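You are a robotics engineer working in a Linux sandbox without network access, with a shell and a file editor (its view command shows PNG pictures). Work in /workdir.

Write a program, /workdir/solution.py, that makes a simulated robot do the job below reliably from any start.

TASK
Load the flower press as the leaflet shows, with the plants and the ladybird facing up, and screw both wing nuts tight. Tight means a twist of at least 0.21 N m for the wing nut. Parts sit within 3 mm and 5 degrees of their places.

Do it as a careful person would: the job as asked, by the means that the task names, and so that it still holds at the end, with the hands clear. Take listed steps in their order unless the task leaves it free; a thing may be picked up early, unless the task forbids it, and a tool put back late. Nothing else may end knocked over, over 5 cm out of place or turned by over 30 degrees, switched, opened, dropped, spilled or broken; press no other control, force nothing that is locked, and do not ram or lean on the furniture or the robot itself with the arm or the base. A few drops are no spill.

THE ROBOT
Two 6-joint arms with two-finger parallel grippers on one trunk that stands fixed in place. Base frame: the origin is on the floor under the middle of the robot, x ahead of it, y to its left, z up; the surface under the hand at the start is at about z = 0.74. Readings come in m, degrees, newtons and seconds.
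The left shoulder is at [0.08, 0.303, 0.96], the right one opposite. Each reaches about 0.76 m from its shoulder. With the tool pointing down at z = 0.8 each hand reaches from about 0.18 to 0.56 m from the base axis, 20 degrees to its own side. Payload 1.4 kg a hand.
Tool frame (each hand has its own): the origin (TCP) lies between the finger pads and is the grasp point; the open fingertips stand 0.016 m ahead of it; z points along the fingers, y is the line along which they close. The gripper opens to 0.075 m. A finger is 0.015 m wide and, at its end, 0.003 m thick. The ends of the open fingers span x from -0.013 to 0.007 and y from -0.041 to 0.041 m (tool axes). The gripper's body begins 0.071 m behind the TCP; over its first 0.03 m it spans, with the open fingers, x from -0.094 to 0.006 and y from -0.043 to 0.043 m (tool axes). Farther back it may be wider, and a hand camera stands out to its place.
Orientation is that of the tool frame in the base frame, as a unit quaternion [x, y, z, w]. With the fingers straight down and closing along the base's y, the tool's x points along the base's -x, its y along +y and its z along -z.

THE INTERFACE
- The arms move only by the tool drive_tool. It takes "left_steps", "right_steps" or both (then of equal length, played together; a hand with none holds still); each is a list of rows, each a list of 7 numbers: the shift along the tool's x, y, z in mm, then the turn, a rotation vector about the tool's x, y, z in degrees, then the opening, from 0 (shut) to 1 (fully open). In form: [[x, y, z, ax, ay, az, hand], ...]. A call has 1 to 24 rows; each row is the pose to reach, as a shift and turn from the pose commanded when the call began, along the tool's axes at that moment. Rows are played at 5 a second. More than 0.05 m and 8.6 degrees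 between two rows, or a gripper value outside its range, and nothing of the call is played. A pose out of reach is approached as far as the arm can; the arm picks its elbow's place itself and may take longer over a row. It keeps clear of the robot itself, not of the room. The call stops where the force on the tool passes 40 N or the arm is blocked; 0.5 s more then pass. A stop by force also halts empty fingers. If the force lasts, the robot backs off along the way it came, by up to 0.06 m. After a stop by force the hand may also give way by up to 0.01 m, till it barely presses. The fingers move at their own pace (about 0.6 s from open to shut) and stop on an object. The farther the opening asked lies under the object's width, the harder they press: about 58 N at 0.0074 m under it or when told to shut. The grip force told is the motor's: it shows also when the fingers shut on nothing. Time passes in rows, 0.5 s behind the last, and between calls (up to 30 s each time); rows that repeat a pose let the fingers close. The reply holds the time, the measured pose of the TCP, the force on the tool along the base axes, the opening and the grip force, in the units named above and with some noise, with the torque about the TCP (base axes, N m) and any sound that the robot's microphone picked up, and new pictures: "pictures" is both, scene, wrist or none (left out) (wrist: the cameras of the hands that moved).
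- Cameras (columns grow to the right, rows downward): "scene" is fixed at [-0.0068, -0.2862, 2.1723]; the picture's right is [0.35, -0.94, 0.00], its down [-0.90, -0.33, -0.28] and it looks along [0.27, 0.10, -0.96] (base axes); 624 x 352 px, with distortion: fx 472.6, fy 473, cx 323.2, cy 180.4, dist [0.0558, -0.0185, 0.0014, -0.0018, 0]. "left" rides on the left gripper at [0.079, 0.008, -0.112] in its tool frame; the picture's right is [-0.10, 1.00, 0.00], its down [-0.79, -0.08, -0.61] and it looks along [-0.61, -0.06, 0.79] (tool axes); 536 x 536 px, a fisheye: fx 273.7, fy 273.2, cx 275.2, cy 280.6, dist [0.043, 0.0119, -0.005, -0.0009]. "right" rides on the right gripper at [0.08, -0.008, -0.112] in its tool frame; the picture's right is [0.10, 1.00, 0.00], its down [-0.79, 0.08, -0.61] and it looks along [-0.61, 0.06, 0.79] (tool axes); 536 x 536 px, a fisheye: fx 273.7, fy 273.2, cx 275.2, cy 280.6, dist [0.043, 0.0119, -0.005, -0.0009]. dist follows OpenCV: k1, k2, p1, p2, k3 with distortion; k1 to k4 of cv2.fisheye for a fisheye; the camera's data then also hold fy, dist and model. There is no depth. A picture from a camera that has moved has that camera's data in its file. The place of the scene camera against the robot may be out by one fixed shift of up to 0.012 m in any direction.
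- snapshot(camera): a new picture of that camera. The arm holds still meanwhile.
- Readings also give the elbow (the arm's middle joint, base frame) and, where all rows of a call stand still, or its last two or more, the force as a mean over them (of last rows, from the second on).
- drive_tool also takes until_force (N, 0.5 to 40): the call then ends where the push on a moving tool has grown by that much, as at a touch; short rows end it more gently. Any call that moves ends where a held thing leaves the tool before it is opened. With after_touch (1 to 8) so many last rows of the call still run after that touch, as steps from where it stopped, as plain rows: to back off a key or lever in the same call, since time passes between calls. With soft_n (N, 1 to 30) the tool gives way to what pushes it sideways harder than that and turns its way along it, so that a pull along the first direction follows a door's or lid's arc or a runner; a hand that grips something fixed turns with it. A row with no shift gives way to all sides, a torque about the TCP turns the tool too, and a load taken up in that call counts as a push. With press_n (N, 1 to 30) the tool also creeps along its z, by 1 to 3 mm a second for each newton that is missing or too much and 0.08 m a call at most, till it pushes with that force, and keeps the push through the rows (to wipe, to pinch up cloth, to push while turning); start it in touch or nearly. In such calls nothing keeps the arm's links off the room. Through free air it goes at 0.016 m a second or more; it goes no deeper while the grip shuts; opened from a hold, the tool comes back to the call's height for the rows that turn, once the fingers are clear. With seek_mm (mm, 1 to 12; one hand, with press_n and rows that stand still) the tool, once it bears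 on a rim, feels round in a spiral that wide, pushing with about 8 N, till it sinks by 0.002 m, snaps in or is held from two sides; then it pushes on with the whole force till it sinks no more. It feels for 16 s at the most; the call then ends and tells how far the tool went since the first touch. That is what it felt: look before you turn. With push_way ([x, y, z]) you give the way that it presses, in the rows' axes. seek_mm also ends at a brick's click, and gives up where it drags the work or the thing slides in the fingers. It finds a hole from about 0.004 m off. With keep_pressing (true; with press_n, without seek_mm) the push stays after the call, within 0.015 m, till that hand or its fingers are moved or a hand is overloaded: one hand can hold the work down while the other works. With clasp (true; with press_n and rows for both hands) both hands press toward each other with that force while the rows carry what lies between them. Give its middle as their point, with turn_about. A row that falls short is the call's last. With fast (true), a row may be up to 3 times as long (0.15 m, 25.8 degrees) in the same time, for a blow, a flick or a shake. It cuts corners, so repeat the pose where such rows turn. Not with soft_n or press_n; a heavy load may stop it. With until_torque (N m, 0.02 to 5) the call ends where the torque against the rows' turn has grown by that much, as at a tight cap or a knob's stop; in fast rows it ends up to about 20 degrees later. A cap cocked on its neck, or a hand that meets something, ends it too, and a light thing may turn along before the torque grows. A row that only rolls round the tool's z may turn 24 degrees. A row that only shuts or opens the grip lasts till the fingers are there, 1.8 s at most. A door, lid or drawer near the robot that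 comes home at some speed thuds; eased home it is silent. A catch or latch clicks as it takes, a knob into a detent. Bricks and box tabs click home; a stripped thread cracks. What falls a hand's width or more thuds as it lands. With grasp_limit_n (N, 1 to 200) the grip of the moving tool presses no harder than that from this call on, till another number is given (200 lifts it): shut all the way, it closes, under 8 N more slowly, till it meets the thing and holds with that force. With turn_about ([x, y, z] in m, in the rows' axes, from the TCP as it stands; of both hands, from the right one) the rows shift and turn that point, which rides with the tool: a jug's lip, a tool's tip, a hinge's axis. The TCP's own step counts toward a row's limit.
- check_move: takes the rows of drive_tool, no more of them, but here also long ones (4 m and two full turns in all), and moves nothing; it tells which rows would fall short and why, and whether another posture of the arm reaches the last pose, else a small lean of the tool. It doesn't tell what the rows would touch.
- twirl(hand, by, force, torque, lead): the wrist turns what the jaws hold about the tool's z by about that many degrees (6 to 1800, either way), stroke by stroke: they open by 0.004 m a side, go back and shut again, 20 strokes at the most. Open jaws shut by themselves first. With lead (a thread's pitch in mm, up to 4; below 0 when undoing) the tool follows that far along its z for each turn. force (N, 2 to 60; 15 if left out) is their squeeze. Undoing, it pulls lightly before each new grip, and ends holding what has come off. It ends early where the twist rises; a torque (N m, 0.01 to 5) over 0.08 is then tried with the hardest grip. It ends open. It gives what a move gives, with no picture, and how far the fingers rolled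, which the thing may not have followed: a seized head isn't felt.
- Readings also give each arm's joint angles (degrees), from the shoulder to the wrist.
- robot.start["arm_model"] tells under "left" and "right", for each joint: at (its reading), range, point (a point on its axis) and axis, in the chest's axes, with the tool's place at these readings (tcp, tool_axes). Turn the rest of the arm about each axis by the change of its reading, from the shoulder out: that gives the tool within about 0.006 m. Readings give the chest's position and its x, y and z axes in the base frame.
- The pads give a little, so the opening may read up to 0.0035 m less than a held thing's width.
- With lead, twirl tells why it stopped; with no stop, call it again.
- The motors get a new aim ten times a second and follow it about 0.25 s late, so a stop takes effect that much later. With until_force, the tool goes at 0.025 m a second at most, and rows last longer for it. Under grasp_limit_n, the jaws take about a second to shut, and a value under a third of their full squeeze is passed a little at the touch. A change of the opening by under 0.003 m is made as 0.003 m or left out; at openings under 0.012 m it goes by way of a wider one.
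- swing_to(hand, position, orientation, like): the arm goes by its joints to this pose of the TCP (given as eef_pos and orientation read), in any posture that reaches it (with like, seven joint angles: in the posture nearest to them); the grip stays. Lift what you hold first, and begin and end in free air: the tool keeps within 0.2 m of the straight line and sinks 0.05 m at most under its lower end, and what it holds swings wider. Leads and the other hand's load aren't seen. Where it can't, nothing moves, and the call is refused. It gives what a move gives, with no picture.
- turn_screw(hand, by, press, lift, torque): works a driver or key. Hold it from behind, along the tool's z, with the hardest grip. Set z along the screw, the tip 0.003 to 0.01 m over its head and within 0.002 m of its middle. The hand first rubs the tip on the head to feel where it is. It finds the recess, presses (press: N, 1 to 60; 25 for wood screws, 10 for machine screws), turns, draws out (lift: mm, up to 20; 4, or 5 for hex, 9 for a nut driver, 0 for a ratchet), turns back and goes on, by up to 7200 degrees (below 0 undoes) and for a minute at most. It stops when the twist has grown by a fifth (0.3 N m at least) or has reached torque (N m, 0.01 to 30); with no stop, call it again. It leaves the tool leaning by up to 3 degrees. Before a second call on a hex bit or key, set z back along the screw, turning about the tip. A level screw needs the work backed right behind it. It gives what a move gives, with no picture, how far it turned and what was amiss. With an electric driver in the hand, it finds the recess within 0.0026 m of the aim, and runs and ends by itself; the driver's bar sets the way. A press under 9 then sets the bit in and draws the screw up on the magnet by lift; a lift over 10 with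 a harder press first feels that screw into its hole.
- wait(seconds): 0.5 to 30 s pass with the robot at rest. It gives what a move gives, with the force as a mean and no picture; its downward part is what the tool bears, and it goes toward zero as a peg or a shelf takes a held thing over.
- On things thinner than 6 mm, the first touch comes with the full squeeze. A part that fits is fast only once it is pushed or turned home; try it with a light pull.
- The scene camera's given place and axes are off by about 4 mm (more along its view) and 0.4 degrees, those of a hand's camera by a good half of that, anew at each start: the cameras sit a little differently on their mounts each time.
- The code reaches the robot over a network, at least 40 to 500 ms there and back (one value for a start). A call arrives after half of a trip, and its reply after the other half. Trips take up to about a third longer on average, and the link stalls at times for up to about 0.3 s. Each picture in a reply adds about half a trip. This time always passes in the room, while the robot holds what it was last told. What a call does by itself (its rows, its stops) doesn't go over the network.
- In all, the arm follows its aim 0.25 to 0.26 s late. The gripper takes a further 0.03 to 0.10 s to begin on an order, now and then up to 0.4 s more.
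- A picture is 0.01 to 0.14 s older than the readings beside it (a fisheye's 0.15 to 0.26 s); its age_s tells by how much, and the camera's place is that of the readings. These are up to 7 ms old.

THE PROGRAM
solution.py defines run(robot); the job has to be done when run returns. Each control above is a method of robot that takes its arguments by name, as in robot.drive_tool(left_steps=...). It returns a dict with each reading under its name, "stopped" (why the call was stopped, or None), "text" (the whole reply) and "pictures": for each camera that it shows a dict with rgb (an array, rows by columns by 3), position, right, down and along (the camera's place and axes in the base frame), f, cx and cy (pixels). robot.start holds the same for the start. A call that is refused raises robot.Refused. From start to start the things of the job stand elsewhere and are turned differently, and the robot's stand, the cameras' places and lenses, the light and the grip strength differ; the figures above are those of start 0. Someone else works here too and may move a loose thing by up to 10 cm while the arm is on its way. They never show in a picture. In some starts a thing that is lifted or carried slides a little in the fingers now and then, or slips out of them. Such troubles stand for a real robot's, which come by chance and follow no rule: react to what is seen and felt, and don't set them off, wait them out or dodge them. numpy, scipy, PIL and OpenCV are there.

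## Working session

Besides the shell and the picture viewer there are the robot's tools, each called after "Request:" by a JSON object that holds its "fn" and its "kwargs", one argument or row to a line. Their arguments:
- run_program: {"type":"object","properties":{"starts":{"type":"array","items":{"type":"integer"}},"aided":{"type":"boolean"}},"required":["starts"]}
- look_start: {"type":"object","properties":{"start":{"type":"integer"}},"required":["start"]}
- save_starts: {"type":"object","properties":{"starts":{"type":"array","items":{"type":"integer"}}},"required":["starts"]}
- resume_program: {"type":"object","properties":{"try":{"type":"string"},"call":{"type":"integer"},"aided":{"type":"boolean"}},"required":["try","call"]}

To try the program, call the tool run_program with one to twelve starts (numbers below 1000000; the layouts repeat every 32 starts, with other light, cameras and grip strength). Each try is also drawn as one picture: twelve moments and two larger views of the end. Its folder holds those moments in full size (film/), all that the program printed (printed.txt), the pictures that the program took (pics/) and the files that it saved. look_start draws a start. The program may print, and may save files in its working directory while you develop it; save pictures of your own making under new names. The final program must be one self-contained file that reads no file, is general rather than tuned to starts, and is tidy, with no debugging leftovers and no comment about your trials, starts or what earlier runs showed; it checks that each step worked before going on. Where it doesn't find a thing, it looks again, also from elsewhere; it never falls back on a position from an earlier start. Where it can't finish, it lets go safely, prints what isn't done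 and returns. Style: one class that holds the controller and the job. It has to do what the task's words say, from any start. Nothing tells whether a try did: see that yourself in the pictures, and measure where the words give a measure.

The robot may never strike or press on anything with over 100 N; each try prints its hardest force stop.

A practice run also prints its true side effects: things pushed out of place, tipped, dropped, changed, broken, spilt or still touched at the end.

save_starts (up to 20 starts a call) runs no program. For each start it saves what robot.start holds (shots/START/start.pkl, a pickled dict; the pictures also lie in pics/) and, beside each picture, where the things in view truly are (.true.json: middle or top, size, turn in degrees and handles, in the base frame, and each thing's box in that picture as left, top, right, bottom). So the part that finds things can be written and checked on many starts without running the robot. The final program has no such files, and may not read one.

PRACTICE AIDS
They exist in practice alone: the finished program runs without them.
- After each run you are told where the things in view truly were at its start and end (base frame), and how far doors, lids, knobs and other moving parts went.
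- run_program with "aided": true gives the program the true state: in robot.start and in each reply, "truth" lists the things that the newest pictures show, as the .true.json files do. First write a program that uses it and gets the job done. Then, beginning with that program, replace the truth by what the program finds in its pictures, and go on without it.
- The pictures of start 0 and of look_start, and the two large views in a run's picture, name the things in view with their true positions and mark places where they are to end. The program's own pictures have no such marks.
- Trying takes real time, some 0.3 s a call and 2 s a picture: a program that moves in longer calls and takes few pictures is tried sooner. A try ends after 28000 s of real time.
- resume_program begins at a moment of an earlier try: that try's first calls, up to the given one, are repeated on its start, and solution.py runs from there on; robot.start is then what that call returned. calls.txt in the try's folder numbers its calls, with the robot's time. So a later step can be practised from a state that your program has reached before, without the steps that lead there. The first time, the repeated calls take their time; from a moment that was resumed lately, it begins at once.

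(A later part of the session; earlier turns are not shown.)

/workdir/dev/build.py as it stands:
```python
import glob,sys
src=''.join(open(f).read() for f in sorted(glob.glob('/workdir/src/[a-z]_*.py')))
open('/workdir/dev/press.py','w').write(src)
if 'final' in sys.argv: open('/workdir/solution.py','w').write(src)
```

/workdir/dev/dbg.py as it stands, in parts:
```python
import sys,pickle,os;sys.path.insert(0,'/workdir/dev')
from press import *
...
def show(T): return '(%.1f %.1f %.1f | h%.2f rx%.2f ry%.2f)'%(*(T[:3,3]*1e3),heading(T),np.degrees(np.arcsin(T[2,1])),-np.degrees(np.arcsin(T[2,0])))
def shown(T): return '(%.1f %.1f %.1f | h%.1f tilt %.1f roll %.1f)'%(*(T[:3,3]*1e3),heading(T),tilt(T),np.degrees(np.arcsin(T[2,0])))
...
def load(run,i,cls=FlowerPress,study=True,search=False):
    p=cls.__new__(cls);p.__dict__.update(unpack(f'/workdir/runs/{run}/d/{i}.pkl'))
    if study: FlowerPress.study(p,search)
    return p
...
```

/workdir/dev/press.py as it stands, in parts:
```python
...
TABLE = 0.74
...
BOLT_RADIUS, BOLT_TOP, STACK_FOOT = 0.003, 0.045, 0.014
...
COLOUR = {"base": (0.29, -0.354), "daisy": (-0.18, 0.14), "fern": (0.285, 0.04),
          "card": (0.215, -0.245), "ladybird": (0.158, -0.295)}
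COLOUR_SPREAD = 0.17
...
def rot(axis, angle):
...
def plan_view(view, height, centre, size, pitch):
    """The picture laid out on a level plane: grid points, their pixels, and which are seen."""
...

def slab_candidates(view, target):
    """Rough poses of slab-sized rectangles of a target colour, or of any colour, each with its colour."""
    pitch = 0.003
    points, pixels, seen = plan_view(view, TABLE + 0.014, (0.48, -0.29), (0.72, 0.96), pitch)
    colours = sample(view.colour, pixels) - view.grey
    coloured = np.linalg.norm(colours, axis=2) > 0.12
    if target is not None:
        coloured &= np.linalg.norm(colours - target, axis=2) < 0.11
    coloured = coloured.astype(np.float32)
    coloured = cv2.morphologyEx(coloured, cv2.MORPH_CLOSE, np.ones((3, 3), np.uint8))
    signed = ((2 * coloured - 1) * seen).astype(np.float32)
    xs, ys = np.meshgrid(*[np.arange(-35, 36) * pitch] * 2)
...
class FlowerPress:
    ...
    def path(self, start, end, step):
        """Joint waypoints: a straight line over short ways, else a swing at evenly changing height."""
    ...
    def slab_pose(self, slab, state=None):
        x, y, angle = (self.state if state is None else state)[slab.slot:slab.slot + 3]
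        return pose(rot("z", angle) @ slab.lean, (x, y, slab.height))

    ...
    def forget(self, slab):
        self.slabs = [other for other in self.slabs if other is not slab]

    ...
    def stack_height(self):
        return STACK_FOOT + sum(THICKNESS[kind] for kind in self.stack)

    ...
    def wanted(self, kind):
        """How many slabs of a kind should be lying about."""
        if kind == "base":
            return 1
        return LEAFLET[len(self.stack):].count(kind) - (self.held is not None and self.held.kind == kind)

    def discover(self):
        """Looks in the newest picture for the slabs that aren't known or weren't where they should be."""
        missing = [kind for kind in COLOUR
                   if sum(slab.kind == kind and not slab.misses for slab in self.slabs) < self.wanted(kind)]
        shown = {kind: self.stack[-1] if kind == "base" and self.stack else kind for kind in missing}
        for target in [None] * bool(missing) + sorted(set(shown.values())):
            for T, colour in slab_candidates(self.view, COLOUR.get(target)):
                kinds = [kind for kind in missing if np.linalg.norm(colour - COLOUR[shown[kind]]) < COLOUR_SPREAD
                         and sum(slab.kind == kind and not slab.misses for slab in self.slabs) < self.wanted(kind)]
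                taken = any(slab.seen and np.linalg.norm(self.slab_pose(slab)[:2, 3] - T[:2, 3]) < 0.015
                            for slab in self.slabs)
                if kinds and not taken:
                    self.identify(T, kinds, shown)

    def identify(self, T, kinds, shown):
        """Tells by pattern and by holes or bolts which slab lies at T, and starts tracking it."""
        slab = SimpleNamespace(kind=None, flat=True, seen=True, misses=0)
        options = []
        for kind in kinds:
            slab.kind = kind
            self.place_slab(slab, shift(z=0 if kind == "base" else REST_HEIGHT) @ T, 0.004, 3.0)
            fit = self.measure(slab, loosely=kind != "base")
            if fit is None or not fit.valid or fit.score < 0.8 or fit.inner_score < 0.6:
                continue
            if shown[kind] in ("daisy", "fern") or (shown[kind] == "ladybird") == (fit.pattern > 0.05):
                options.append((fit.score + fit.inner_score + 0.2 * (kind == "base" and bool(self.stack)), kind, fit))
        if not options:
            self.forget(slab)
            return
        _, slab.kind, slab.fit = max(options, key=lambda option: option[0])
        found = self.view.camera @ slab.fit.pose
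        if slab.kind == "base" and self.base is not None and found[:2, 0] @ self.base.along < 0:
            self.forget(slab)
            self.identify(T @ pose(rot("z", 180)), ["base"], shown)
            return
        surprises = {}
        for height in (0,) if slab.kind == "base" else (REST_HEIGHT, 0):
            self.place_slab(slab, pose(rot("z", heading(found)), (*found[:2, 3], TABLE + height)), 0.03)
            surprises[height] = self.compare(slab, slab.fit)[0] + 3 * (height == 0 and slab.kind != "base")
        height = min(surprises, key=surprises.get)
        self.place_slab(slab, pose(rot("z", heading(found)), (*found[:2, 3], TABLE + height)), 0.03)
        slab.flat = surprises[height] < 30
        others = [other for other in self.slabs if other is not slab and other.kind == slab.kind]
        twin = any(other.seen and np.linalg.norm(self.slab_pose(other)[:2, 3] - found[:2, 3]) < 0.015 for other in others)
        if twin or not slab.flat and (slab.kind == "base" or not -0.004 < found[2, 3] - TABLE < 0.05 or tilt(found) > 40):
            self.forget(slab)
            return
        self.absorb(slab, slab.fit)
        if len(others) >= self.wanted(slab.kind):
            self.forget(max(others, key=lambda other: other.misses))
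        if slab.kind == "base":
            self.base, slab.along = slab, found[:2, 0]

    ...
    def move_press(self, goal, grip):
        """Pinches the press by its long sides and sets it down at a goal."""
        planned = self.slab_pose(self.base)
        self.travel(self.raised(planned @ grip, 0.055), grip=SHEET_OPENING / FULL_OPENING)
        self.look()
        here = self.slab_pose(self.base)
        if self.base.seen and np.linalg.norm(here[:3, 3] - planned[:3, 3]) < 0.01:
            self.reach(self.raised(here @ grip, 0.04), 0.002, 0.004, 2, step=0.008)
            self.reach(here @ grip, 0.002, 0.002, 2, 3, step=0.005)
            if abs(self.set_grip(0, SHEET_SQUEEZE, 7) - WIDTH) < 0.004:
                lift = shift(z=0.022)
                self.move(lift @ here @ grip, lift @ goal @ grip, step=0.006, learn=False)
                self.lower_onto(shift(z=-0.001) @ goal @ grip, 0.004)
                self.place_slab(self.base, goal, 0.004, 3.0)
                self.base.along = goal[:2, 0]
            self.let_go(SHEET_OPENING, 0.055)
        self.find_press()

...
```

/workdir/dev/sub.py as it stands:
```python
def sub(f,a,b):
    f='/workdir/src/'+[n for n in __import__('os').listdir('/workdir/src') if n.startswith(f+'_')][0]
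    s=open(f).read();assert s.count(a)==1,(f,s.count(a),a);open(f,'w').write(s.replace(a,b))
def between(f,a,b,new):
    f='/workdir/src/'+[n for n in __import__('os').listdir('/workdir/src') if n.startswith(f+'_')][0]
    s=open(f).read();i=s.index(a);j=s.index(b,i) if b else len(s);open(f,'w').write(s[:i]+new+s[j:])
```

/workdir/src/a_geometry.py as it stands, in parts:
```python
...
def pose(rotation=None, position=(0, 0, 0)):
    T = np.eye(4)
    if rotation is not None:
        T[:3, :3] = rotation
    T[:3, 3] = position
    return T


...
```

View /workdir/view/a.jpg

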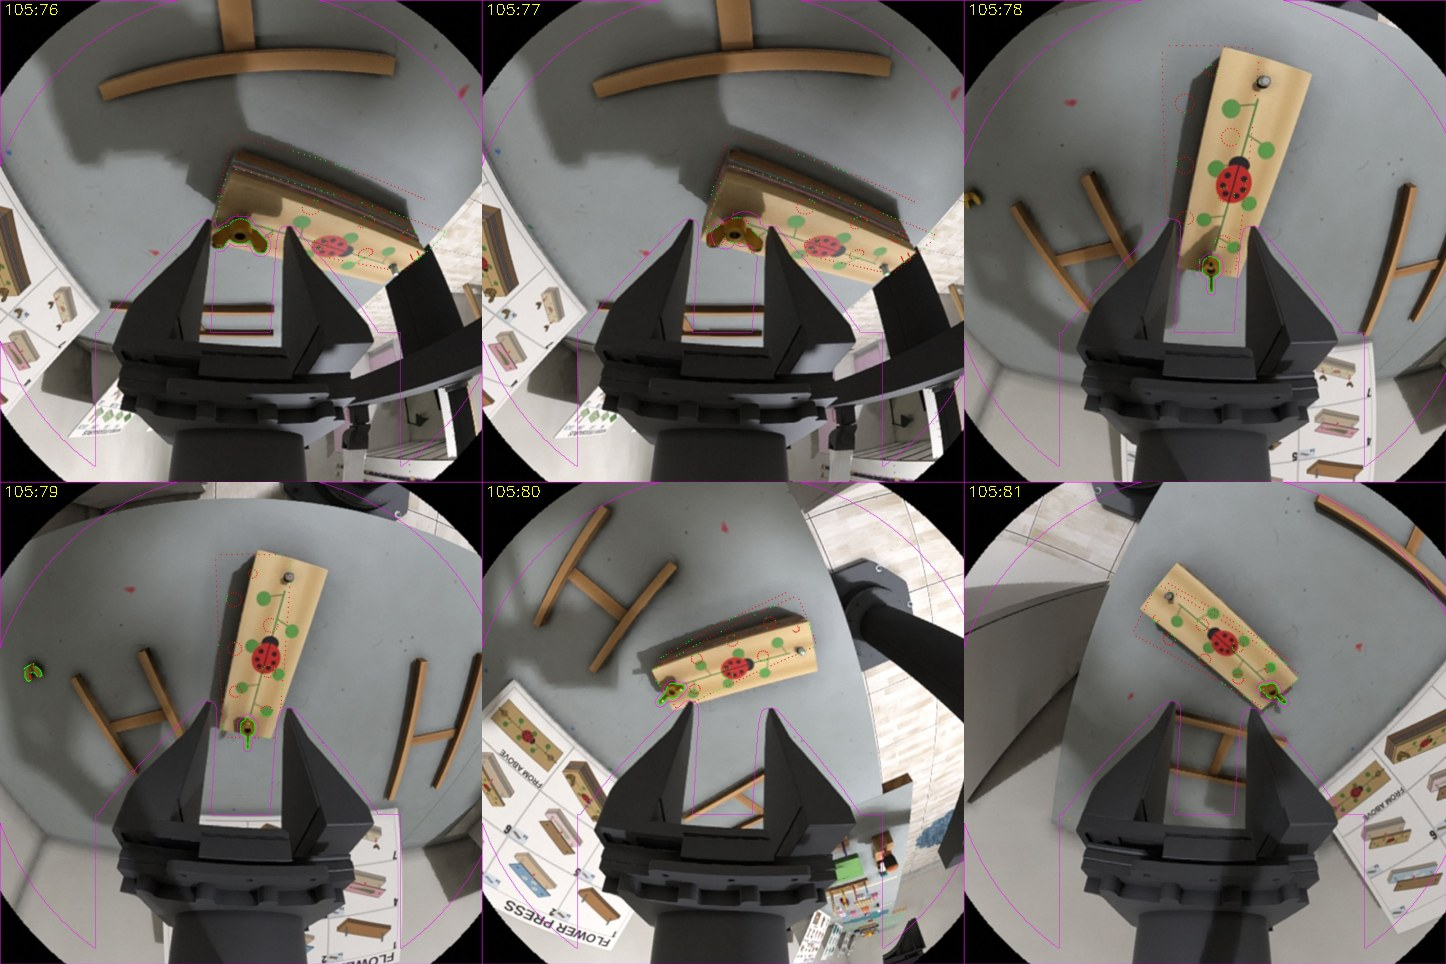

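```bash
cd /workdir && cat > /tmp/e.py <<'E'
import sys;sys.path.insert(0,'/workdir/dev')
from sub import *
sub('b','''def slab_candidates(view, target):
    """Rough poses of slab-sized rectangles of a target colour, or of any colour, each with its colour."""''','''def slab_candidates(view, target, height):
    """Rough poses of slab-sized rectangles at a height, of a target colour or of any, each with its colour."""''')
sub('b','plan_view(view, TABLE + 0.014, (0.48, -0.29)','plan_view(view, TABLE + height, (0.48, -0.29)')
between('c','''        for target in [None] * bool(missing) + sorted(set(shown.values())):''','''    def identify(''','''        sought = {(shown[kind], self.stack_height() if kind == "base" else STACK_FOOT) for kind in missing}
        for target, height in [(None, STACK_FOOT)] * bool(missing) + sorted(sought):
            for T, colour in slab_candidates(self.view, COLOUR.get(target), height):
                backwards = self.base is not None and T[:2, 0] @ self.slab_pose(self.base)[:2, 0] < 0
                for turn in (0, 180) if self.facing else (0,):
                    kinds = [kind for kind in missing if np.linalg.norm(colour - COLOUR[shown[kind]]) < COLOUR_SPREAD
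                             and sum(slab.kind == kind and not slab.misses for slab in self.slabs) < self.wanted(kind)]
                    taken = any(slab.seen and np.linalg.norm(self.slab_pose(slab)[:2, 3] - T[:2, 3]) < 0.015
                                for slab in self.slabs)
                    if kinds and not taken:
                        self.identify(T @ pose(rot("z", turn + 180 * backwards)), kinds, shown)

''')
sub('c','''        if slab.kind == "base" and self.base is not None and found[:2, 0] @ self.base.along < 0:
            self.forget(slab)
            self.identify(T @ pose(rot("z", 180)), ["base"], shown)
            return
''','')
sub('c','''            self.base, slab.along = slab, found[:2, 0]''','''            self.base = slab''')
sub('g','''                self.base.along = goal[:2, 0]
''','')
E
python /tmp/e.py; grep -n "\.along\|self.turned" src/*.py; python dev/build.py; cat > dev/u2.py <<'E'
import sys;sys.path.insert(0,'/workdir/dev')
from dbg import *
for i in range(78,98):
    p=load('038_start105',i,search=True);print(i,p.base.seen,show(p.slab_pose(p.base)))
E
python dev/u2.py
```

```text
src/c_control.py:49:        self.turned = 0
src/e_sheets.py:117:                total = strain + 8 * (sheet.kind != "card" and turned != self.turned)
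src/e_sheets.py:125:        for self.turned, sheet in itertools.product(costs, self.slabs):
src/e_sheets.py:130:                costs[self.turned] += 0 if plan is None else plan.strain + 8 * (plan.turned != self.turned)
src/e_sheets.py:131:        self.turned = min(costs, key=costs.get)
78 False (443.7 -330.6 740.0 | h179.76 rx0.00 ry-0.00)
79 True (452.4 -314.6 740.0 | h168.86 rx0.00 ry-0.00)
80 True (452.1 -313.6 740.0 | h168.87 rx0.00 ry-0.00)
81 False (443.7 -330.6 740.0 | h179.76 rx0.00 ry-0.00)
82 True (452.4 -313.8 740.0 | h168.93 rx0.00 ry-0.00)
83 True (451.0 -314.1 740.0 | h168.79 rx0.00 ry-0.00)
84 False (443.7 -330.6 740.0 | h179.76 rx0.00 ry-0.00)
85 False (443.7 -330.6 740.0 | h179.76 rx0.00 ry-0.00)
86 None (443.7 -330.6 740.0 | h179.76 rx0.00 ry-0.00)
87 False (443.7 -330.6 740.0 | h179.76 rx0.00 ry-0.00)
88 False (443.7 -330.6 740.0 | h179.76 rx0.00 ry-0.00)
89 None (443.7 -330.6 740.0 | h179.76 rx0.00 ry-0.00)
90 False (443.7 -330.6 740.0 | h179.76 rx0.00 ry-0.00)
91 None (443.7 -330.6 740.0 | h179.76 rx0.00 ry-0.00)
92 True (451.0 -311.9 740.0 | h169.54 rx0.00 ry-0.00)
93 False (443.7 -330.6 740.0 | h179.76 rx0.00 ry-0.00)
94 None (443.7 -330.6 740.0 | h179.76 rx0.00 ry-0.00)
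95 None (443.7 -330.6 740.0 | h179.76 rx0.00 ry-0.00)
96 False (443.7 -330.6 740.0 | h179.76 rx0.00 ry-0.00)
97 None (443.7 -330.6 740.0 | h179.76 rx0.00 ry-0.00)
```

```bash
cd /workdir && cat src/e_sheets.py
```

```text
    # ------------------------------------------------------------ keeping clear

    def press_boxes(self):
        T = self.slab_pose(self.base)
        boxes = [(T, LENGTH / 2, WIDTH / 2, TABLE + self.stack_height())]
        for side in (-1, 1):
            radius, top = (WING_SPAN / 2, BOLT_TOP + 0.012) if side in self.fitted else (0.005, BOLT_TOP)
            boxes.append((T @ shift(side * HOLE_X), radius, radius, TABLE + top))
        return boxes

    def obstacles(self, spare=None, racks=True):
        """Boxes round all that stands on the table, but for one thing."""
        boxes = [] if spare is self.base else self.press_boxes()
        for slab in self.slabs:
            if slab is not spare and slab is not self.base:
                boxes.append((self.slab_pose(slab), LENGTH / 2, WIDTH / 2, slab.height + THICKNESS[slab.kind]))
        for T in self.rests * racks:
            boxes += [(T @ shift(x), 0.005, 0.045, TABLE + REST_HEIGHT) for x in (-0.048, 0.048)]
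            boxes.append((T, 0.048, 0.045, TABLE + 0.004))
        for nut in self.nuts:
            if nut is not spare and not nut.misses:
                middle = transform(nut.pose, NUT_MIDDLE)
                boxes.append((pose(rot("z", heading(nut.pose)), (*middle[:2], 0)), WING_SPAN / 2, 0.01, middle[2] + 0.009))
        return boxes

    def clearance(self, T, opening, boxes):
        """How much room the hand has left, after an allowance that grows away from the fingertips."""
        local = hand_points(opening)
        points = transform(T, local)
        room = points[:, 2] - TABLE
        room = np.minimum(room, self.leaflet_foot + 0.65 * room - points[:, 0])
        for box in boxes:
            if np.linalg.norm(box[0][:2, 3] - T[:2, 3]) < 0.28:
                room = np.minimum(room, box_distance(box, points))
        return (room - 0.0005 - 0.06 * (FINGERTIP - local[:, 2])).min()

    def can_reach(self, T, opening, boxes):
        """Whether the hand can come down to T and work there."""
        return (self.margin(T) > 4 and self.margin(shift(z=0.02) @ T) > 1
                and self.clearance(shift(z=0.002) @ T, opening, boxes) > 0)

    def has_room(self, slab, T, room):
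        """Whether a slab at T would lie on the table with so much room round it."""
        points = transform(T, slab_points(17, room) + [0, 0, 0.001])
        return (self.on_table(points, -0.015 - room)
                and all(box_distance(box, points).min() > 0 for box in self.obstacles(slab)))

    def table_spots(self, boxes):
        """Points among the parts that have room round them and are easy to reach, the best first."""
        spots = np.array([(x, y, TABLE) for x in np.arange(0.24, 0.56, 0.02) for y in np.arange(-0.6, -0.03, 0.02)
                          if self.on_table((x, y), 0.015)])
        room = np.min([box_distance(box, spots) for box in boxes], axis=0)
        merit = np.minimum(room, 0.07) - 0.3 * abs(reach_of(spots.T) - 0.36)
        return [spots[k] for k in np.argsort(-merit) if room[k] > 0.03]

    def raised(self, T, height):
        """T lifted by height and, where the arm can't reach that, drawn toward the robot as well."""
        inward = ARM_FOOT - T[:3, 3]
        inward = inward * [1, 1, 0] / np.hypot(*inward[:2])
        for share in np.arange(0, 2, 0.125):
            lifted = shift(*(height * (share * inward + [0, 0, 1]))) @ T
            if self.margin(lifted) > 1:
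                break
        return lifted

    def travel(self, T, height=0.085, **options):
        """Goes to T with the TCP at least so high over the table on the way."""
        here = self.tool()
        stops = [self.raised(P, TABLE + height - P[2, 3]) for P in (here, T) if P[2, 3] < TABLE + height - 0.005]
        stops = [P for P in stops if self.margin(P) > 0]
        if self.adrift:
            if here[2, 3] < TABLE + height - 0.005 and stops:
                self.move(stops.pop(0), learn=False)
            self.resume_command()
        return self.move(*stops, T, rest=4, **options)

    def let_go(self, opening, height=0.03):
        self.set_grip(opening)
        self.held = None
        self.move(self.raised(self.tool(), height), step=0.008, rest=4)

    # ------------------------------------------------------------ sheets

    @staticmethod
    def sheet_grips(depth, rolls):
        """Tool poses in a sheet's frame that pinch its long edges, the plainest first, each with a cost."""
        grips = []
        for flip, along, pitch, roll in itertools.product((0, 180), (0, -0.015, 0.015, -0.03, 0.03),
                                                          (0, -10, 10, -20, 20, -30), rolls):
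            R = rot("z", flip) @ rot("x", roll) @ rot("y", pitch) @ DOWN
            tips = np.concatenate([TIP_CORNERS + [0, y, 0] for y in (-WIDTH / 2, WIDTH / 2)]) @ R.T
            position = np.array([along, 0, -depth]) - [*tips[:, :2].mean(0), tips[:, 2].min()]
            grips.append((abs(along) / 0.015 + abs(pitch) / 10 + abs(roll) / 2, pose(R, position)))
        return sorted(grips, key=lambda grip: grip[0])

    def over_press(self, in_sheet, turned, height, aside=0.0):
        """The tool pose that holds a sheet level over the press."""
        return self.slab_pose(self.base) @ pose(rot("z", turned), (0, aside, height)) @ in_sheet

    def plan_sheet(self, sheet, T):
        """The best grip on a sheet at T that also serves at the press, and which way round it goes on."""
        if abs(T[2, 1]) > 0.07:
            return None
        boxes, best, lowest = self.obstacles(sheet), None, np.inf
        under = T[2, 3] - TABLE - abs(T[2, 1]) * WIDTH / 2
        rolls = (0, -3, 3, -6, 6) if under > 0.01 else (0,)
        for cost, grip in self.sheet_grips(min(0.007 if sheet.kind == "ladybird" else 0.009, under - 0.0002), rolls):
            if cost >= lowest:
                break
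            pick = T @ grip
            margin = min(self.margin(pick), self.margin(shift(z=0.015) @ pick) + 2)
            if margin < 4 or self.clearance(shift(z=0.002) @ pick, SHEET_OPENING, boxes) < 0:
                continue
            for turned in (0, 180):
                placing = min(self.margin(self.over_press(grip, turned, z)) for z in (0.015, BOLT_TOP + 0.02))
                strain = cost + max(0, 12 - margin) / 4 + max(0, 15 - placing) / 3
                total = strain + 8 * (sheet.kind != "card" and turned != self.turned)
                if placing > 4 and total < lowest:
                    best, lowest = SimpleNamespace(grip=grip, turned=turned, strain=strain), total
        return best

    def choose_way_round(self):
        """Picks the way round in which all the printed sheets can best go on, so that they lie alike."""
        costs = {0: 0.0, 180: 0.0}
        for self.turned, sheet in itertools.product(costs, self.slabs):
            if sheet.kind in ("daisy", "fern", "ladybird"):
                T = self.slab_pose(sheet)
                inward = (ARM_FOOT - T[:3, 3]) * [1, 1, 0]
                plan = self.plan_sheet(sheet, shift(*inward * max(0, 1 - 0.52 / np.linalg.norm(inward))) @ T)
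                costs[self.turned] += 0 if plan is None else plan.strain + 8 * (plan.turned != self.turned)
        self.turned = min(costs, key=costs.get)

    def pick_sheet(self, sheet, grip):
        """Pinches a sheet by its long edges and lifts it; tells whether it is in the hand."""
        self.travel(self.raised(self.slab_pose(sheet) @ grip, 0.035), grip=SHEET_OPENING / FULL_OPENING)
        self.look()
        T = self.slab_pose(sheet)
        self.forget(sheet)
        grasp = T @ grip
        if not sheet.seen or self.margin(grasp) < 1:
            return False
        self.reach(self.raised(grasp, 0.016 + abs(T[2, 1]) * WIDTH), 0.003, 0.004, 3, step=0.008)
        if transform(grasp, TIP_CORNERS)[:, 2].min() < TABLE + 0.001 or transform(grip, TIP_CORNERS)[:, 2].min() > -0.002:
            self.lower_onto(grasp, 0.002, 0.002)
        else:
            self.reach(grasp, 0.002, 0.0015, 2, step=0.005)
        if not WIDTH * abs(grip[1, 1]) - 0.004 < self.set_grip(0, SHEET_SQUEEZE, 7) < WIDTH + 0.004:
            self.let_go(SHEET_OPENING, 0.04)
            return False
        sheet.in_camera, self.held = inverse(self.camera()) @ T, sheet
        self.move(self.raised(self.tool(), 0.03), step=0.006, rest=0)
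        return True

    def holds_sheet(self):
        return abs(self.reply["right_width"] - WIDTH) < 0.005

    def sight_press(self, sheet, turned, attempt):
        """Measures the press past the held sheet, from farther and farther off if it isn't where it was."""
        in_sheet = inverse(self.mount() @ sheet.in_camera)
        for aside, height in ((0.06, 0.018), (0.07, 0.06), (0.13, 0.11), (0.2, 0.16)):
            views = [self.raised(self.over_press(in_sheet, turned, BOLT_TOP + 0.018, side * aside), height - 0.018)
                     for side in ((-1) ** attempt, -(-1) ** attempt)]
            if not attempt:
                views.sort(key=lambda T: np.linalg.norm(T[:3, 3] - self.tool()[:3, 3]) - min(self.margin(T), 10))
            for T in views:
                if self.margin(T) < 1:
                    continue
                base = self.base
                self.travel(T)
                self.look(search=True)
                if not self.holds_sheet():
                    return False
                if self.base.seen:
                    return self.base is base or self.sight_press(sheet, turned, attempt)
        return False

    def thread_sheet(self, sheet, turned):
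        """Lowers the held sheet over both bolts; tells whether they came through its holes."""
        holes = np.array([(-HOLE_X, 0, 0), (HOLE_X, 0, 0)])

        def target(height):
            return shift(*spiral(attempt)) @ self.over_press(inverse(self.mount() @ sheet.in_camera), turned, height)

        def offsets(tool, height):
            held = self.mount() @ sheet.in_camera
            return transform(tool @ held, holes) - transform(target(height) @ held, holes)

        def misfit(height):
            return lambda tool: np.r_[(offsets(tool, height) / [0.0009, 0.0009, 0.004]).ravel(),
                                      (tool @ self.mount() @ sheet.in_camera)[2, 1] / 0.05]

        for attempt in range(12):
            if not self.sight_press(sheet, turned, attempt) or self.margin(target(BOLT_TOP + 0.015)) < 1:
                return False
            self.move(target(BOLT_TOP + 0.014), target(BOLT_TOP + 0.005), step=0.006)
            self.look()
            if (not self.holds_sheet() or (attempt > 2 and not sheet.seen)
                    or min(self.margin(target(height)) for height in (self.stack_height(), BOLT_TOP + 0.015)) < 1):
                return False
            if sheet.seen or attempt:
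                self.settle(misfit(BOLT_TOP + 0.004))
                for depth in (-0.001, 0.002, 0.005, 0.008):
                    self.move(target(BOLT_TOP - depth), step=0.001, learn=False)
                    if depth < 0:
                        self.settle(misfit(BOLT_TOP - depth), 2)
                    if offsets(self.tool(), BOLT_TOP)[:, 2].max() < -0.004:
                        below = -transform(inverse(self.mount() @ sheet.in_camera), hand_points(WIDTH))[:, 2].min()
                        self.move(target(self.stack_height() + max(below, 0) + 0.0005), step=0.003, learn=False)
                        return True
            self.move(target(BOLT_TOP + 0.015), step=0.004)
            self.place_slab(self.base, self.slab_pose(self.base), 0.001, 1.0)
        return False

    def sits_on_press(self, kind):
        """Looks whether the press now has this sheet on top, flat and on both bolts."""
        self.stack.append(kind)
        self.place_slab(self.base, self.slab_pose(self.base), 0.003, 2.0)
        self.look()
        for turn in (0, 60):
            if self.base.seen and self.base.fit.inner_score > 0.5:
                return True
            self.watch(*self.slab_pose(self.base)[:2, 3], 0.2, turn)
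        if self.base.seen:
            return True
        self.stack.pop()
        return False

    def load_sheet(self, kind):
        likely, failures = [], 0
        for _ in range(20):
            sheet = min(self.find_slabs(kind, *likely), key=lambda slab: slab.flat + self.slab_pose(slab)[1, 3])
            T = self.slab_pose(sheet)
            likely, plan = [T[:2, 3]], self.plan_sheet(sheet, T)
            if (plan is None or plan.strain > 7 or failures % 3 == 2) and self.free_sheet(sheet, plan is None, failures):
                failures += failures % 3 == 2 or plan is None
            elif plan is None:
                raise RuntimeError("the %s can't be got at" % NAMES[kind])
            elif not self.pick_sheet(sheet, plan.grip):
                failures += bool(sheet.seen)
            elif not self.thread_sheet(sheet, plan.turned) and self.holds_sheet():
                self.put_away()
                likely = [self.tool()[:2, 3]]
                self.find_press()
            else:
                likely = [self.tool()[:2, 3]]
                self.let_go(0.063, 0.04)
                if np.linalg.norm(likely[0] - self.slab_pose(self.base)[:2, 3]) < 0.045 and self.sits_on_press(kind):
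                    return
        raise RuntimeError("the %s couldn't be loaded" % NAMES[kind])

    def read_facing(self):
        """Finds which way the ladybird looks, so that the leaves round it can serve as marks."""
        scores = {-1: 0.0, 1: 0.0}
        for turn in (0, 40):
            self.find_press(turn)
            for self.facing in scores:
                fit = self.measure(self.base)
                scores[self.facing] += 0 if fit is None else fit.score
            self.facing = 0
        self.facing = max(scores, key=scores.get)

    # ------------------------------------------------------------ sheets that can't be pinched where they lie

    def slide_room(self, sheet, T, way):
        """How far a sheet at T can slide along a way without meeting anything or leaving its rack."""
        boxes, outline = self.obstacles(sheet), slab_points(17, 0.004) + [0, 0, 0.001]
        rails = [(a[:2, 3] + b[:2, 3]) / 2 for a in self.rests for b in self.rests
                 if np.linalg.norm(a[:2, 3] - b[:2, 3]) < 0.1]

        def overlap(length):
            points = transform(shift(*length * way) @ T, outline)
            return sum((box_distance(box, points) < 0).sum() for box in boxes)

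        def borne(length):
            middle = (T[:3, 3] + length * way)[:2]
            if T[2, 3] < TABLE + REST_HEIGHT / 2:
                return self.on_table(middle, 0)
            return any(np.linalg.norm(middle - rail) < 0.026 for rail in rails)

        length = 0.0
        while length < 0.2 and borne(length + 0.005) and overlap(length + 0.005) <= overlap(0):
            length += 0.005
        return length

    def plan_push(self, sheet, T, way, length, on_top):
        """Where the fingertips begin and end to push a sheet by its edge or drag it by its top, or None.

        Two fingers keep the sheet straight. Shut ones reach farther, and do for a short way.
        """
        edge = T[:3, 3] + way * (0.012 if on_top else -abs(way @ T[:3, :2]) @ [LENGTH / 2, WIDTH / 2])
        top = transform(self.slab_pose(sheet), transform(inverse(T), edge) + [0, 0, THICKNESS[sheet.kind]])[2]
        aside = np.cross([0, 0, 1], way)
        behind = np.degrees(np.arctan2(-way[1], -way[0]))
        opening = 0.045 if abs(way @ T[:3, 1]) > 0.5 else 0.03
        options = [(opening, min(length, 0.07) if on_top else length, rot("z", behind + flip) @ rot("y", -lean))
                   for lean in range(0, 50, 5) for flip in (0, 180)]
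        options += [(0.0, min(length, 0.06), rot("z", bearing(edge)) @ rot("y", -lean) @ rot("z", turn))
                    for lean in range(0, 65, 5) for turn in (0, 45, -45, 75, -75, 90, -90, 105, -105)]
        others, boxes = self.obstacles(sheet), self.obstacles()
        for opening, length, R in options:
            points = hand_points(opening, 25) @ (R @ DOWN).T
            height = max(top - 0.008 * (not on_top), TABLE + 0.0005) - points[:, 2].min()
            low = points[points[:, 2] < max(top - height, points[:, 2].min() + 0.001)]
            touch = edge - way * (low @ way).max() - aside * (low @ aside).mean()
            start, end = (pose(R @ DOWN, (*(touch + along * way)[:2], height)) for along in (-0.008, length))
            if (min(self.margin(start), self.margin(end), self.margin(shift(z=0.018) @ start) + 3) > 5
                    and self.clearance(shift(z=0.002) @ start, opening, boxes if sheet.flat else others) > 0
                    and all(self.clearance(shift(*share * length * way + [0, 0, 0.002]) @ start, opening, others) > 0
                            for share in (0.3, 0.6, 1.05))):
                return SimpleNamespace(start=start, end=end, opening=opening, press=LIGHT_PRESS * on_top)
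        return None

    def plan_slide(self, sheet, all_the_way, on_top=False):
        """The shortest slide that brings a sheet where it can be pinched well, or else the one that helps most."""
        T = self.slab_pose(sheet)
        on_rest = sheet.flat and sheet.height > TABLE + REST_HEIGHT / 2
        T = pose(rot("z", heading(T)), (*T[:2, 3], sheet.height if on_rest else TABLE))
        options = []
        for way in (T[:3, 1], -T[:3, 1]) if on_rest else (T[:3, 1], -T[:3, 1], T[:3, 0], -T[:3, 0]):
            room = self.slide_room(sheet, T, way)
            for length in np.unique(np.minimum(np.arange(0.025, 0.2, 0.015), room)) if room > 0.012 else ():
                plan = self.plan_sheet(sheet, shift(*way * (length - 0.008)) @ T)
                gain = abs(reach_of(T[:3, 3]) - 0.4) - abs(reach_of(T[:3, 3] + length * way) - 0.4)
                if plan is not None or (gain > 0.01 and not all_the_way):
                    options.append(((40 - 100 * gain if plan is None else plan.strain) + 40 * length, way, length))
                if plan is not None and plan.strain < 2.5:
                    break
        for _, way, length in sorted(options, key=lambda option: option[0])[:8]:
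            push = self.plan_push(sheet, T, way, length, on_top)
            if push is not None:
                return partial(self.slide_sheet, sheet, push)
        return None

    def slide_sheet(self, sheet, push):
        planned = self.slab_pose(sheet)
        self.travel(self.raised(push.start, 0.03), grip=push.opening / FULL_OPENING)
        self.look()
        moved = self.slab_pose(sheet)[:3, 3] - planned[:3, 3]
        start, end = shift(*moved[:2]) @ push.start, shift(*moved[:2]) @ push.end
        if sheet.seen is not False and np.linalg.norm(moved) < 0.01 and self.margin(start) > 1:
            self.reach(self.raised(start, 0.016), 0.003, 0.003, 3, step=0.008)
            self.reach(start, 0.003, 0.0015, 3, 0 if push.press else 3, step=0.005)
            self.move(end, step=0.005, learn=False, press=push.press)
            self.move(shift(*0.005 * (start - end)[:3, 3] / np.linalg.norm((start - end)[:3, 3])) @ end,
                      self.raised(end, 0.03), step=0.006, rest=0)
        self.forget(sheet)
        self.watch(*(planned + end - start)[:2, 3], 0.22)

    def sheet_places(self, sheet):
        """Level poses on the racks and the table where a sheet has room and from which it can be loaded."""
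        spots = [pose(rot("z", turn), spot) for spot in self.table_spots(self.obstacles(sheet))
                 for turn in (90, 0, 60, -60, 30, -30)]
        places = []
        for T in self.rests + spots:
            if (len(places) < 6 and all(np.linalg.norm(T[:2, 3] - other[:2, 3]) > 0.04 for other in places)
                    and self.has_room(sheet, T, 0.008)):
                plan = self.plan_sheet(sheet, T)
                places += [T] if plan is not None and plan.strain < 6 else []
        return places

    def laying_place(self, in_tool, places, boxes):
        """The tool pose that lays a sheet held like this in the first of some places that it can, or None."""
        roll = rot("x", -np.degrees(np.arctan(in_tool[1, 2] / in_tool[1, 1])))
        for goal, flip in itertools.product(places, (0, 180)):
            place = goal @ pose(rot("z", flip) @ roll, (0, 0, abs(roll[2, 1]) * WIDTH / 2)) @ inverse(in_tool)
            place = shift(z=max(0, TABLE - transform(place, TIP_CORNERS)[:, 2].min())) @ place
            if self.margin(place) > 8 and self.can_reach(place, SHEET_OPENING, boxes):
                return place
        return None

    def lay_sheet(self, place):
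        if self.travel(self.raised(place, 0.03), 0.11):
            self.lower_onto(place, 0.004)
        self.let_go(SHEET_OPENING)
        self.watch(*self.tool()[:2, 3], 0.22)

    def carry_sheet(self, sheet, grip, place):
        if self.pick_sheet(sheet, grip):
            self.lay_sheet(place)

    def plan_carry(self, sheet, boxes, skip=0):
        """Takes a sheet, however it lies and with any grip that is clear of some boxes, to a better place; or None."""
        T = self.slab_pose(sheet)
        places = [goal for goal in self.sheet_places(sheet)
                  if np.linalg.norm(goal[:2, 3] - T[:2, 3]) > 0.05 * (sheet.flat or skip > 0)]
        alongs = np.roll((0, 0.02, -0.02, 0.04, -0.04, 0.058, -0.058, 0.072, -0.072), -skip)
        for depth, along, lean, flip in itertools.product((0.008, 0.003, 0), alongs, (0, -15, 15, -30, 30, -42), (0, 180)):
            R = rot("z", heading(T) + flip) @ rot("y", lean) @ DOWN
            point, tips = transform(T, [along, 0, 0]), TIP_CORNERS @ R.T
            low = max(point[2] - abs(T[2, 1]) * WIDTH / 2 - depth, TABLE + 0.0002)
            grasp = pose(R, (*(point - tips.mean(0))[:2], low - tips[:, 2].min()))
            if self.can_reach(grasp, SHEET_OPENING, boxes):
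                place = self.laying_place(inverse(grasp) @ T, places, self.obstacles(sheet))
                if place is not None:
                    return partial(self.carry_sheet, sheet, inverse(T) @ grasp, place)
        return None

    def plan_clearing(self, sheet):
        """Sets aside another sheet without which this one could be got at; or None."""
        slabs, T = self.slabs, self.slab_pose(sheet)
        for other in slabs:
            there = self.slab_pose(other)
            if other is sheet or other is self.base or np.linalg.norm(there[:2, 3] - T[:2, 3]) > 0.13:
                continue
            self.forget(other)
            helps = self.plan_sheet(sheet, T) or self.plan_slide(sheet, True)
            self.slabs = slabs
            plan = helps and self.plan_sheet(other, there)
            if plan:
                places = [goal for goal in self.sheet_places(other) if goal[2, 3] < TABLE + REST_HEIGHT / 2]
                place = self.laying_place(inverse(plan.grip), places, self.obstacles(other))
                if place is not None:
                    return partial(self.carry_sheet, other, plan.grip, place)
        return None

    def free_sheet(self, sheet, needed, failures):
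        """Does one thing that makes a sheet easier to pinch, the gentlest that it can; tells whether it could."""
        ways = [partial(self.plan_slide, sheet, True), partial(self.plan_carry, sheet, self.obstacles(sheet), failures)]
        if sheet.flat == (failures % 4 == 3):
            ways.reverse()
        if needed:
            ways += [partial(self.plan_clearing, sheet), partial(self.plan_slide, sheet, False),
                     partial(self.plan_slide, sheet, False, True),
                     partial(self.plan_carry, sheet, self.press_boxes(), failures)]
        for way in ways:
            action = way()
            if action is not None:
                action()
                return True
        return False
```

```bash
cd /workdir && cat > dev/u2.py <<'E'
import sys;sys.path.insert(0,'/workdir/dev')
from dbg import *
class D(FlowerPress):
    def measure(s,slab,loosely=False):
        f=super().measure(slab,loosely)
        if slab is not s.base: print('    ',show(s.slab_pose(slab)),f and (f.valid,'%.2f %.2f %.2f'%(f.score,f.inner_score,f.pattern),f.seen.sum(),f.good.sum()))
        return f
for i in (78,81,84,85,87,88,90,93,96):
    p=load('038_start105',i,D,search=True);print(i,p.base.seen,show(p.slab_pose(p.base)))
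E
python dev/u2.py; grep -n "def bolt_outline" -A16 src/b_vision.py
```

```text
     (447.0 -311.0 740.0 | h170.00 rx0.00 ry-0.00) (np.True_, '0.96 0.43 0.17', np.int64(12), np.int64(6))
     (447.0 -311.0 740.0 | h-10.00 rx0.00 ry-0.00) (np.True_, '0.86 0.50 0.16', np.int64(12), np.int64(7))
     (525.0 -125.0 740.0 | h-160.00 rx0.00 ry-0.00) (np.False_, '0.34 0.00 0.15', np.int64(42), np.int64(0))
     (525.0 -125.0 740.0 | h20.00 rx0.00 ry-0.00) (np.False_, '0.35 0.00 0.14', np.int64(42), np.int64(0))
     (450.0 -317.0 740.0 | h165.00 rx0.00 ry-0.00) (np.True_, '0.97 0.50 0.17', np.int64(12), np.int64(7))
     (450.0 -317.0 740.0 | h-15.00 rx0.00 ry-0.00) (np.True_, '0.86 0.43 0.16', np.int64(12), np.int64(6))
78 False (443.7 -330.6 740.0 | h179.76 rx0.00 ry-0.00)
     (444.0 -317.0 740.0 | h170.00 rx0.00 ry-0.00) (np.True_, '0.98 0.36 0.17', np.int64(12), np.int64(5))
     (444.0 -317.0 740.0 | h-10.00 rx0.00 ry-0.00) (np.True_, '0.88 0.57 0.16', np.int64(12), np.int64(8))
     (804.0 -239.0 740.0 | h-115.00 rx0.00 ry-0.00) None
     (804.0 -239.0 740.0 | h65.00 rx0.00 ry-0.00) None
     (804.0 -419.0 740.0 | h95.00 rx0.00 ry-0.00) None
     (804.0 -419.0 740.0 | h-85.00 rx0.00 ry-0.00) None
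     (450.0 -314.0 740.0 | h170.00 rx0.00 ry-0.00) (np.True_, '0.98 0.50 0.17', np.int64(12), np.int64(7))
     (450.0 -314.0 740.0 | h-10.00 rx0.00 ry-0.00) (np.True_, '0.88 0.57 0.16', np.int64(12), np.int64(8))
     (801.0 -239.0 740.0 | h-120.00 rx0.00 ry-0.00) None
     (801.0 -239.0 740.0 | h60.00 rx0.00 ry-0.00) None
81 False (443.7 -330.6 740.0 | h179.76 rx0.00 ry-0.00)
     (468.0 -320.0 740.0 | h175.00 rx0.00 ry-0.00) (np.False_, '0.42 0.00 0.18', np.int64(0), np.int64(0))
     (468.0 -320.0 740.0 | h-5.00 rx0.00 ry-0.00) (np.False_, '0.53 0.00 0.18', np.int64(0), np.int64(0))
     (804.0 -401.0 740.0 | h95.00 rx0.00 ry-0.00) None
     (804.0 -401.0 740.0 | h-85.00 rx0.00 ry-0.00) None
     (465.0 -326.0 740.0 | h175.00 rx0.00 ry-0.00) (np.False_, '0.40 0.00 0.15', np.int64(0), np.int64(0))
     (465.0 -326.0 740.0 | h-5.00 rx0.00 ry-0.00) (np.False_, '0.49 0.00 0.17', np.int64(0), np.int64(0))
     (789.0 -371.0 740.0 | h90.00 rx0.00 ry-0.00) None
     (789.0 -371.0 740.0 | h-90.00 rx0.00 ry-0.00) None
84 False (443.7 -330.6 740.0 | h179.76 rx0.00 ry-0.00)
     (453.0 -314.0 740.0 | h170.00 rx0.00 ry-0.00) (np.True_, '0.96 0.14 0.17', np.int64(9), np.int64(2))
     (453.0 -314.0 740.0 | h-10.00 rx0.00 ry-0.00) (np.True_, '0.94 0.21 0.16', np.int64(9), np.int64(3))
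     (549.0 -491.0 740.0 | h-165.00 rx0.00 ry-0.00) (np.False_, '0.29 0.00 0.22', np.int64(38), np.int64(0))
     (549.0 -491.0 740.0 | h15.00 rx0.00 ry-0.00) (np.False_, '0.31 0.00 0.22', np.int64(38), np.int64(0))
     (588.0 -20.0 740.0 | h-160.00 rx0.00 ry-0.00) None
     (588.0 -20.0 740.0 | h20.00 rx0.00 ry-0.00) None
     (816.0 -242.0 740.0 | h-130.00 rx0.00 ry-0.00) None
     (816.0 -242.0 740.0 | h50.00 rx0.00 ry-0.00) None
     (450.0 -317.0 740.0 | h170.00 rx0.00 ry-0.00) (np.True_, '0.97 0.14 0.17', np.int64(9), np.int64(2))
     (450.0 -317.0 740.0 | h-10.00 rx0.00 ry-0.00) (np.True_, '0.94 0.07 0.16', np.int64(9), np.int64(1))
85 False (443.7 -330.6 740.0 | h179.76 rx0.00 ry-0.00)
     (450.0 -311.0 740.0 | h170.00 rx0.00 ry-0.00) (np.True_, '0.98 0.50 0.17', np.int64(9), np.int64(7))
     (450.0 -311.0 740.0 | h-10.00 rx0.00 ry-0.00) (np.True_, '0.94 0.21 0.17', np.int64(9), np.int64(3))
     (804.0 -233.0 740.0 | h-120.00 rx0.00 ry-0.00) None
     (804.0 -233.0 740.0 | h60.00 rx0.00 ry-0.00) None
     (450.0 -314.0 740.0 | h170.00 rx0.00 ry-0.00) (np.True_, '0.98 0.50 0.17', np.int64(9), np.int64(7))
     (450.0 -314.0 740.0 | h-10.00 rx0.00 ry-0.00) (np.True_, '0.94 0.14 0.16', np.int64(9), np.int64(2))
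     (789.0 -248.0 740.0 | h-125.00 rx0.00 ry-0.00) None
     (789.0 -248.0 740.0 | h55.00 rx0.00 ry-0.00) None
87 False (443.7 -330.6 740.0 | h179.76 rx0.00 ry-0.00)
     (453.0 -320.0 740.0 | h170.00 rx0.00 ry-0.00) (np.True_, '0.97 0.29 0.16', np.int64(9), np.int64(4))
     (453.0 -320.0 740.0 | h-10.00 rx0.00 ry-0.00) (np.True_, '0.93 0.21 0.16', np.int64(9), np.int64(3))
     (804.0 -419.0 740.0 | h95.00 rx0.00 ry-0.00) None
     (804.0 -419.0 740.0 | h-85.00 rx0.00 ry-0.00) None
     (828.0 -299.0 740.0 | h165.00 rx0.00 ry-0.00) None
     (828.0 -299.0 740.0 | h-15.00 rx0.00 ry-0.00) None
     (450.0 -314.0 740.0 | h170.00 rx0.00 ry-0.00) (np.True_, '0.96 0.36 0.16', np.int64(9), np.int64(5))
     (450.0 -314.0 740.0 | h-10.00 rx0.00 ry-0.00) (np.True_, '0.94 0.21 0.16', np.int64(9), np.int64(3))
88 False (443.7 -330.6 740.0 | h179.76 rx0.00 ry-0.00)
     (450.0 -305.0 740.0 | h175.00 rx0.00 ry-0.00) (np.True_, '0.96 0.57 0.18', np.int64(13), np.int64(8))
     (450.0 -305.0 740.0 | h-5.00 rx0.00 ry-0.00) (np.True_, '0.94 0.36 0.19', np.int64(13), np.int64(5))
     (429.0 -311.0 740.0 | h175.00 rx0.00 ry-0.00) (np.False_, '0.42 0.20 0.16', np.int64(20), np.int64(4))
     (429.0 -311.0 740.0 | h-5.00 rx0.00 ry-0.00) (np.False_, '0.69 0.67 0.14', np.int64(30), np.int64(20))
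90 False (443.7 -330.6 740.0 | h179.76 rx0.00 ry-0.00)
     (447.0 -311.0 740.0 | h170.00 rx0.00 ry-0.00) (np.True_, '0.98 0.57 0.17', np.int64(9), np.int64(8))
     (447.0 -311.0 740.0 | h-10.00 rx0.00 ry-0.00) (np.True_, '0.90 0.29 0.16', np.int64(9), np.int64(4))
     (801.0 -407.0 740.0 | h90.00 rx0.00 ry-0.00) None
     (801.0 -407.0 740.0 | h-90.00 rx0.00 ry-0.00) None
     (450.0 -317.0 740.0 | h165.00 rx0.00 ry-0.00) (np.True_, '0.98 0.57 0.17', np.int64(9), np.int64(8))
     (450.0 -317.0 740.0 | h-15.00 rx0.00 ry-0.00) (np.True_, '0.90 0.29 0.16', np.int64(9), np.int64(4))
93 False (443.7 -330.6 740.0 | h179.76 rx0.00 ry-0.00)
     (480.0 -329.0 740.0 | h170.00 rx0.00 ry-0.00) (np.False_, '0.47 0.29 0.13', np.int64(13), np.int64(4))
     (480.0 -329.0 740.0 | h-10.00 rx0.00 ry-0.00) (np.False_, '0.48 0.29 0.13', np.int64(13), np.int64(4))
96 False (443.7 -330.6 740.0 | h179.76 rx0.00 ry-0.00)
167:def bolt_outline(eye, x, bottom):
168-    toward = eye[:2] - [x, 0]
169-    bearing, distance = np.arctan2(toward[1], toward[0]), np.linalg.norm(toward)
170-    top = BOLT_TOP - 0.0008
171-    count = int(min(8, distance * (top - bottom) / (eye[2] - bottom) / 0.0015))
172-    if count < 1 or distance < 2 * BOLT_RADIUS:
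173-        return [round_edge((x, 0, top), BOLT_RADIUS, np.arange(12) * np.pi / 6, 0.3)]
174-    edges = [round_edge((x, 0, top), BOLT_RADIUS, bearing + np.pi + np.linspace(-1.3, 1.3, 7), 0.3)]
175-    for side in (-1, 1):
176-        angle = bearing + side * np.arccos(BOLT_RADIUS / distance)
177-        outward = np.array([np.cos(angle), np.sin(angle), 0])
178-        foot = [x, 0, 0] + BOLT_RADIUS * outward
179-        edges.append(straight_edge(foot + [0, 0, bottom + 0.002], foot + [0, 0, top], outward, count, 0.3))
180-    return edges
181-
182-
183-def find_edges(view, T, edges, reach, likeness):
```

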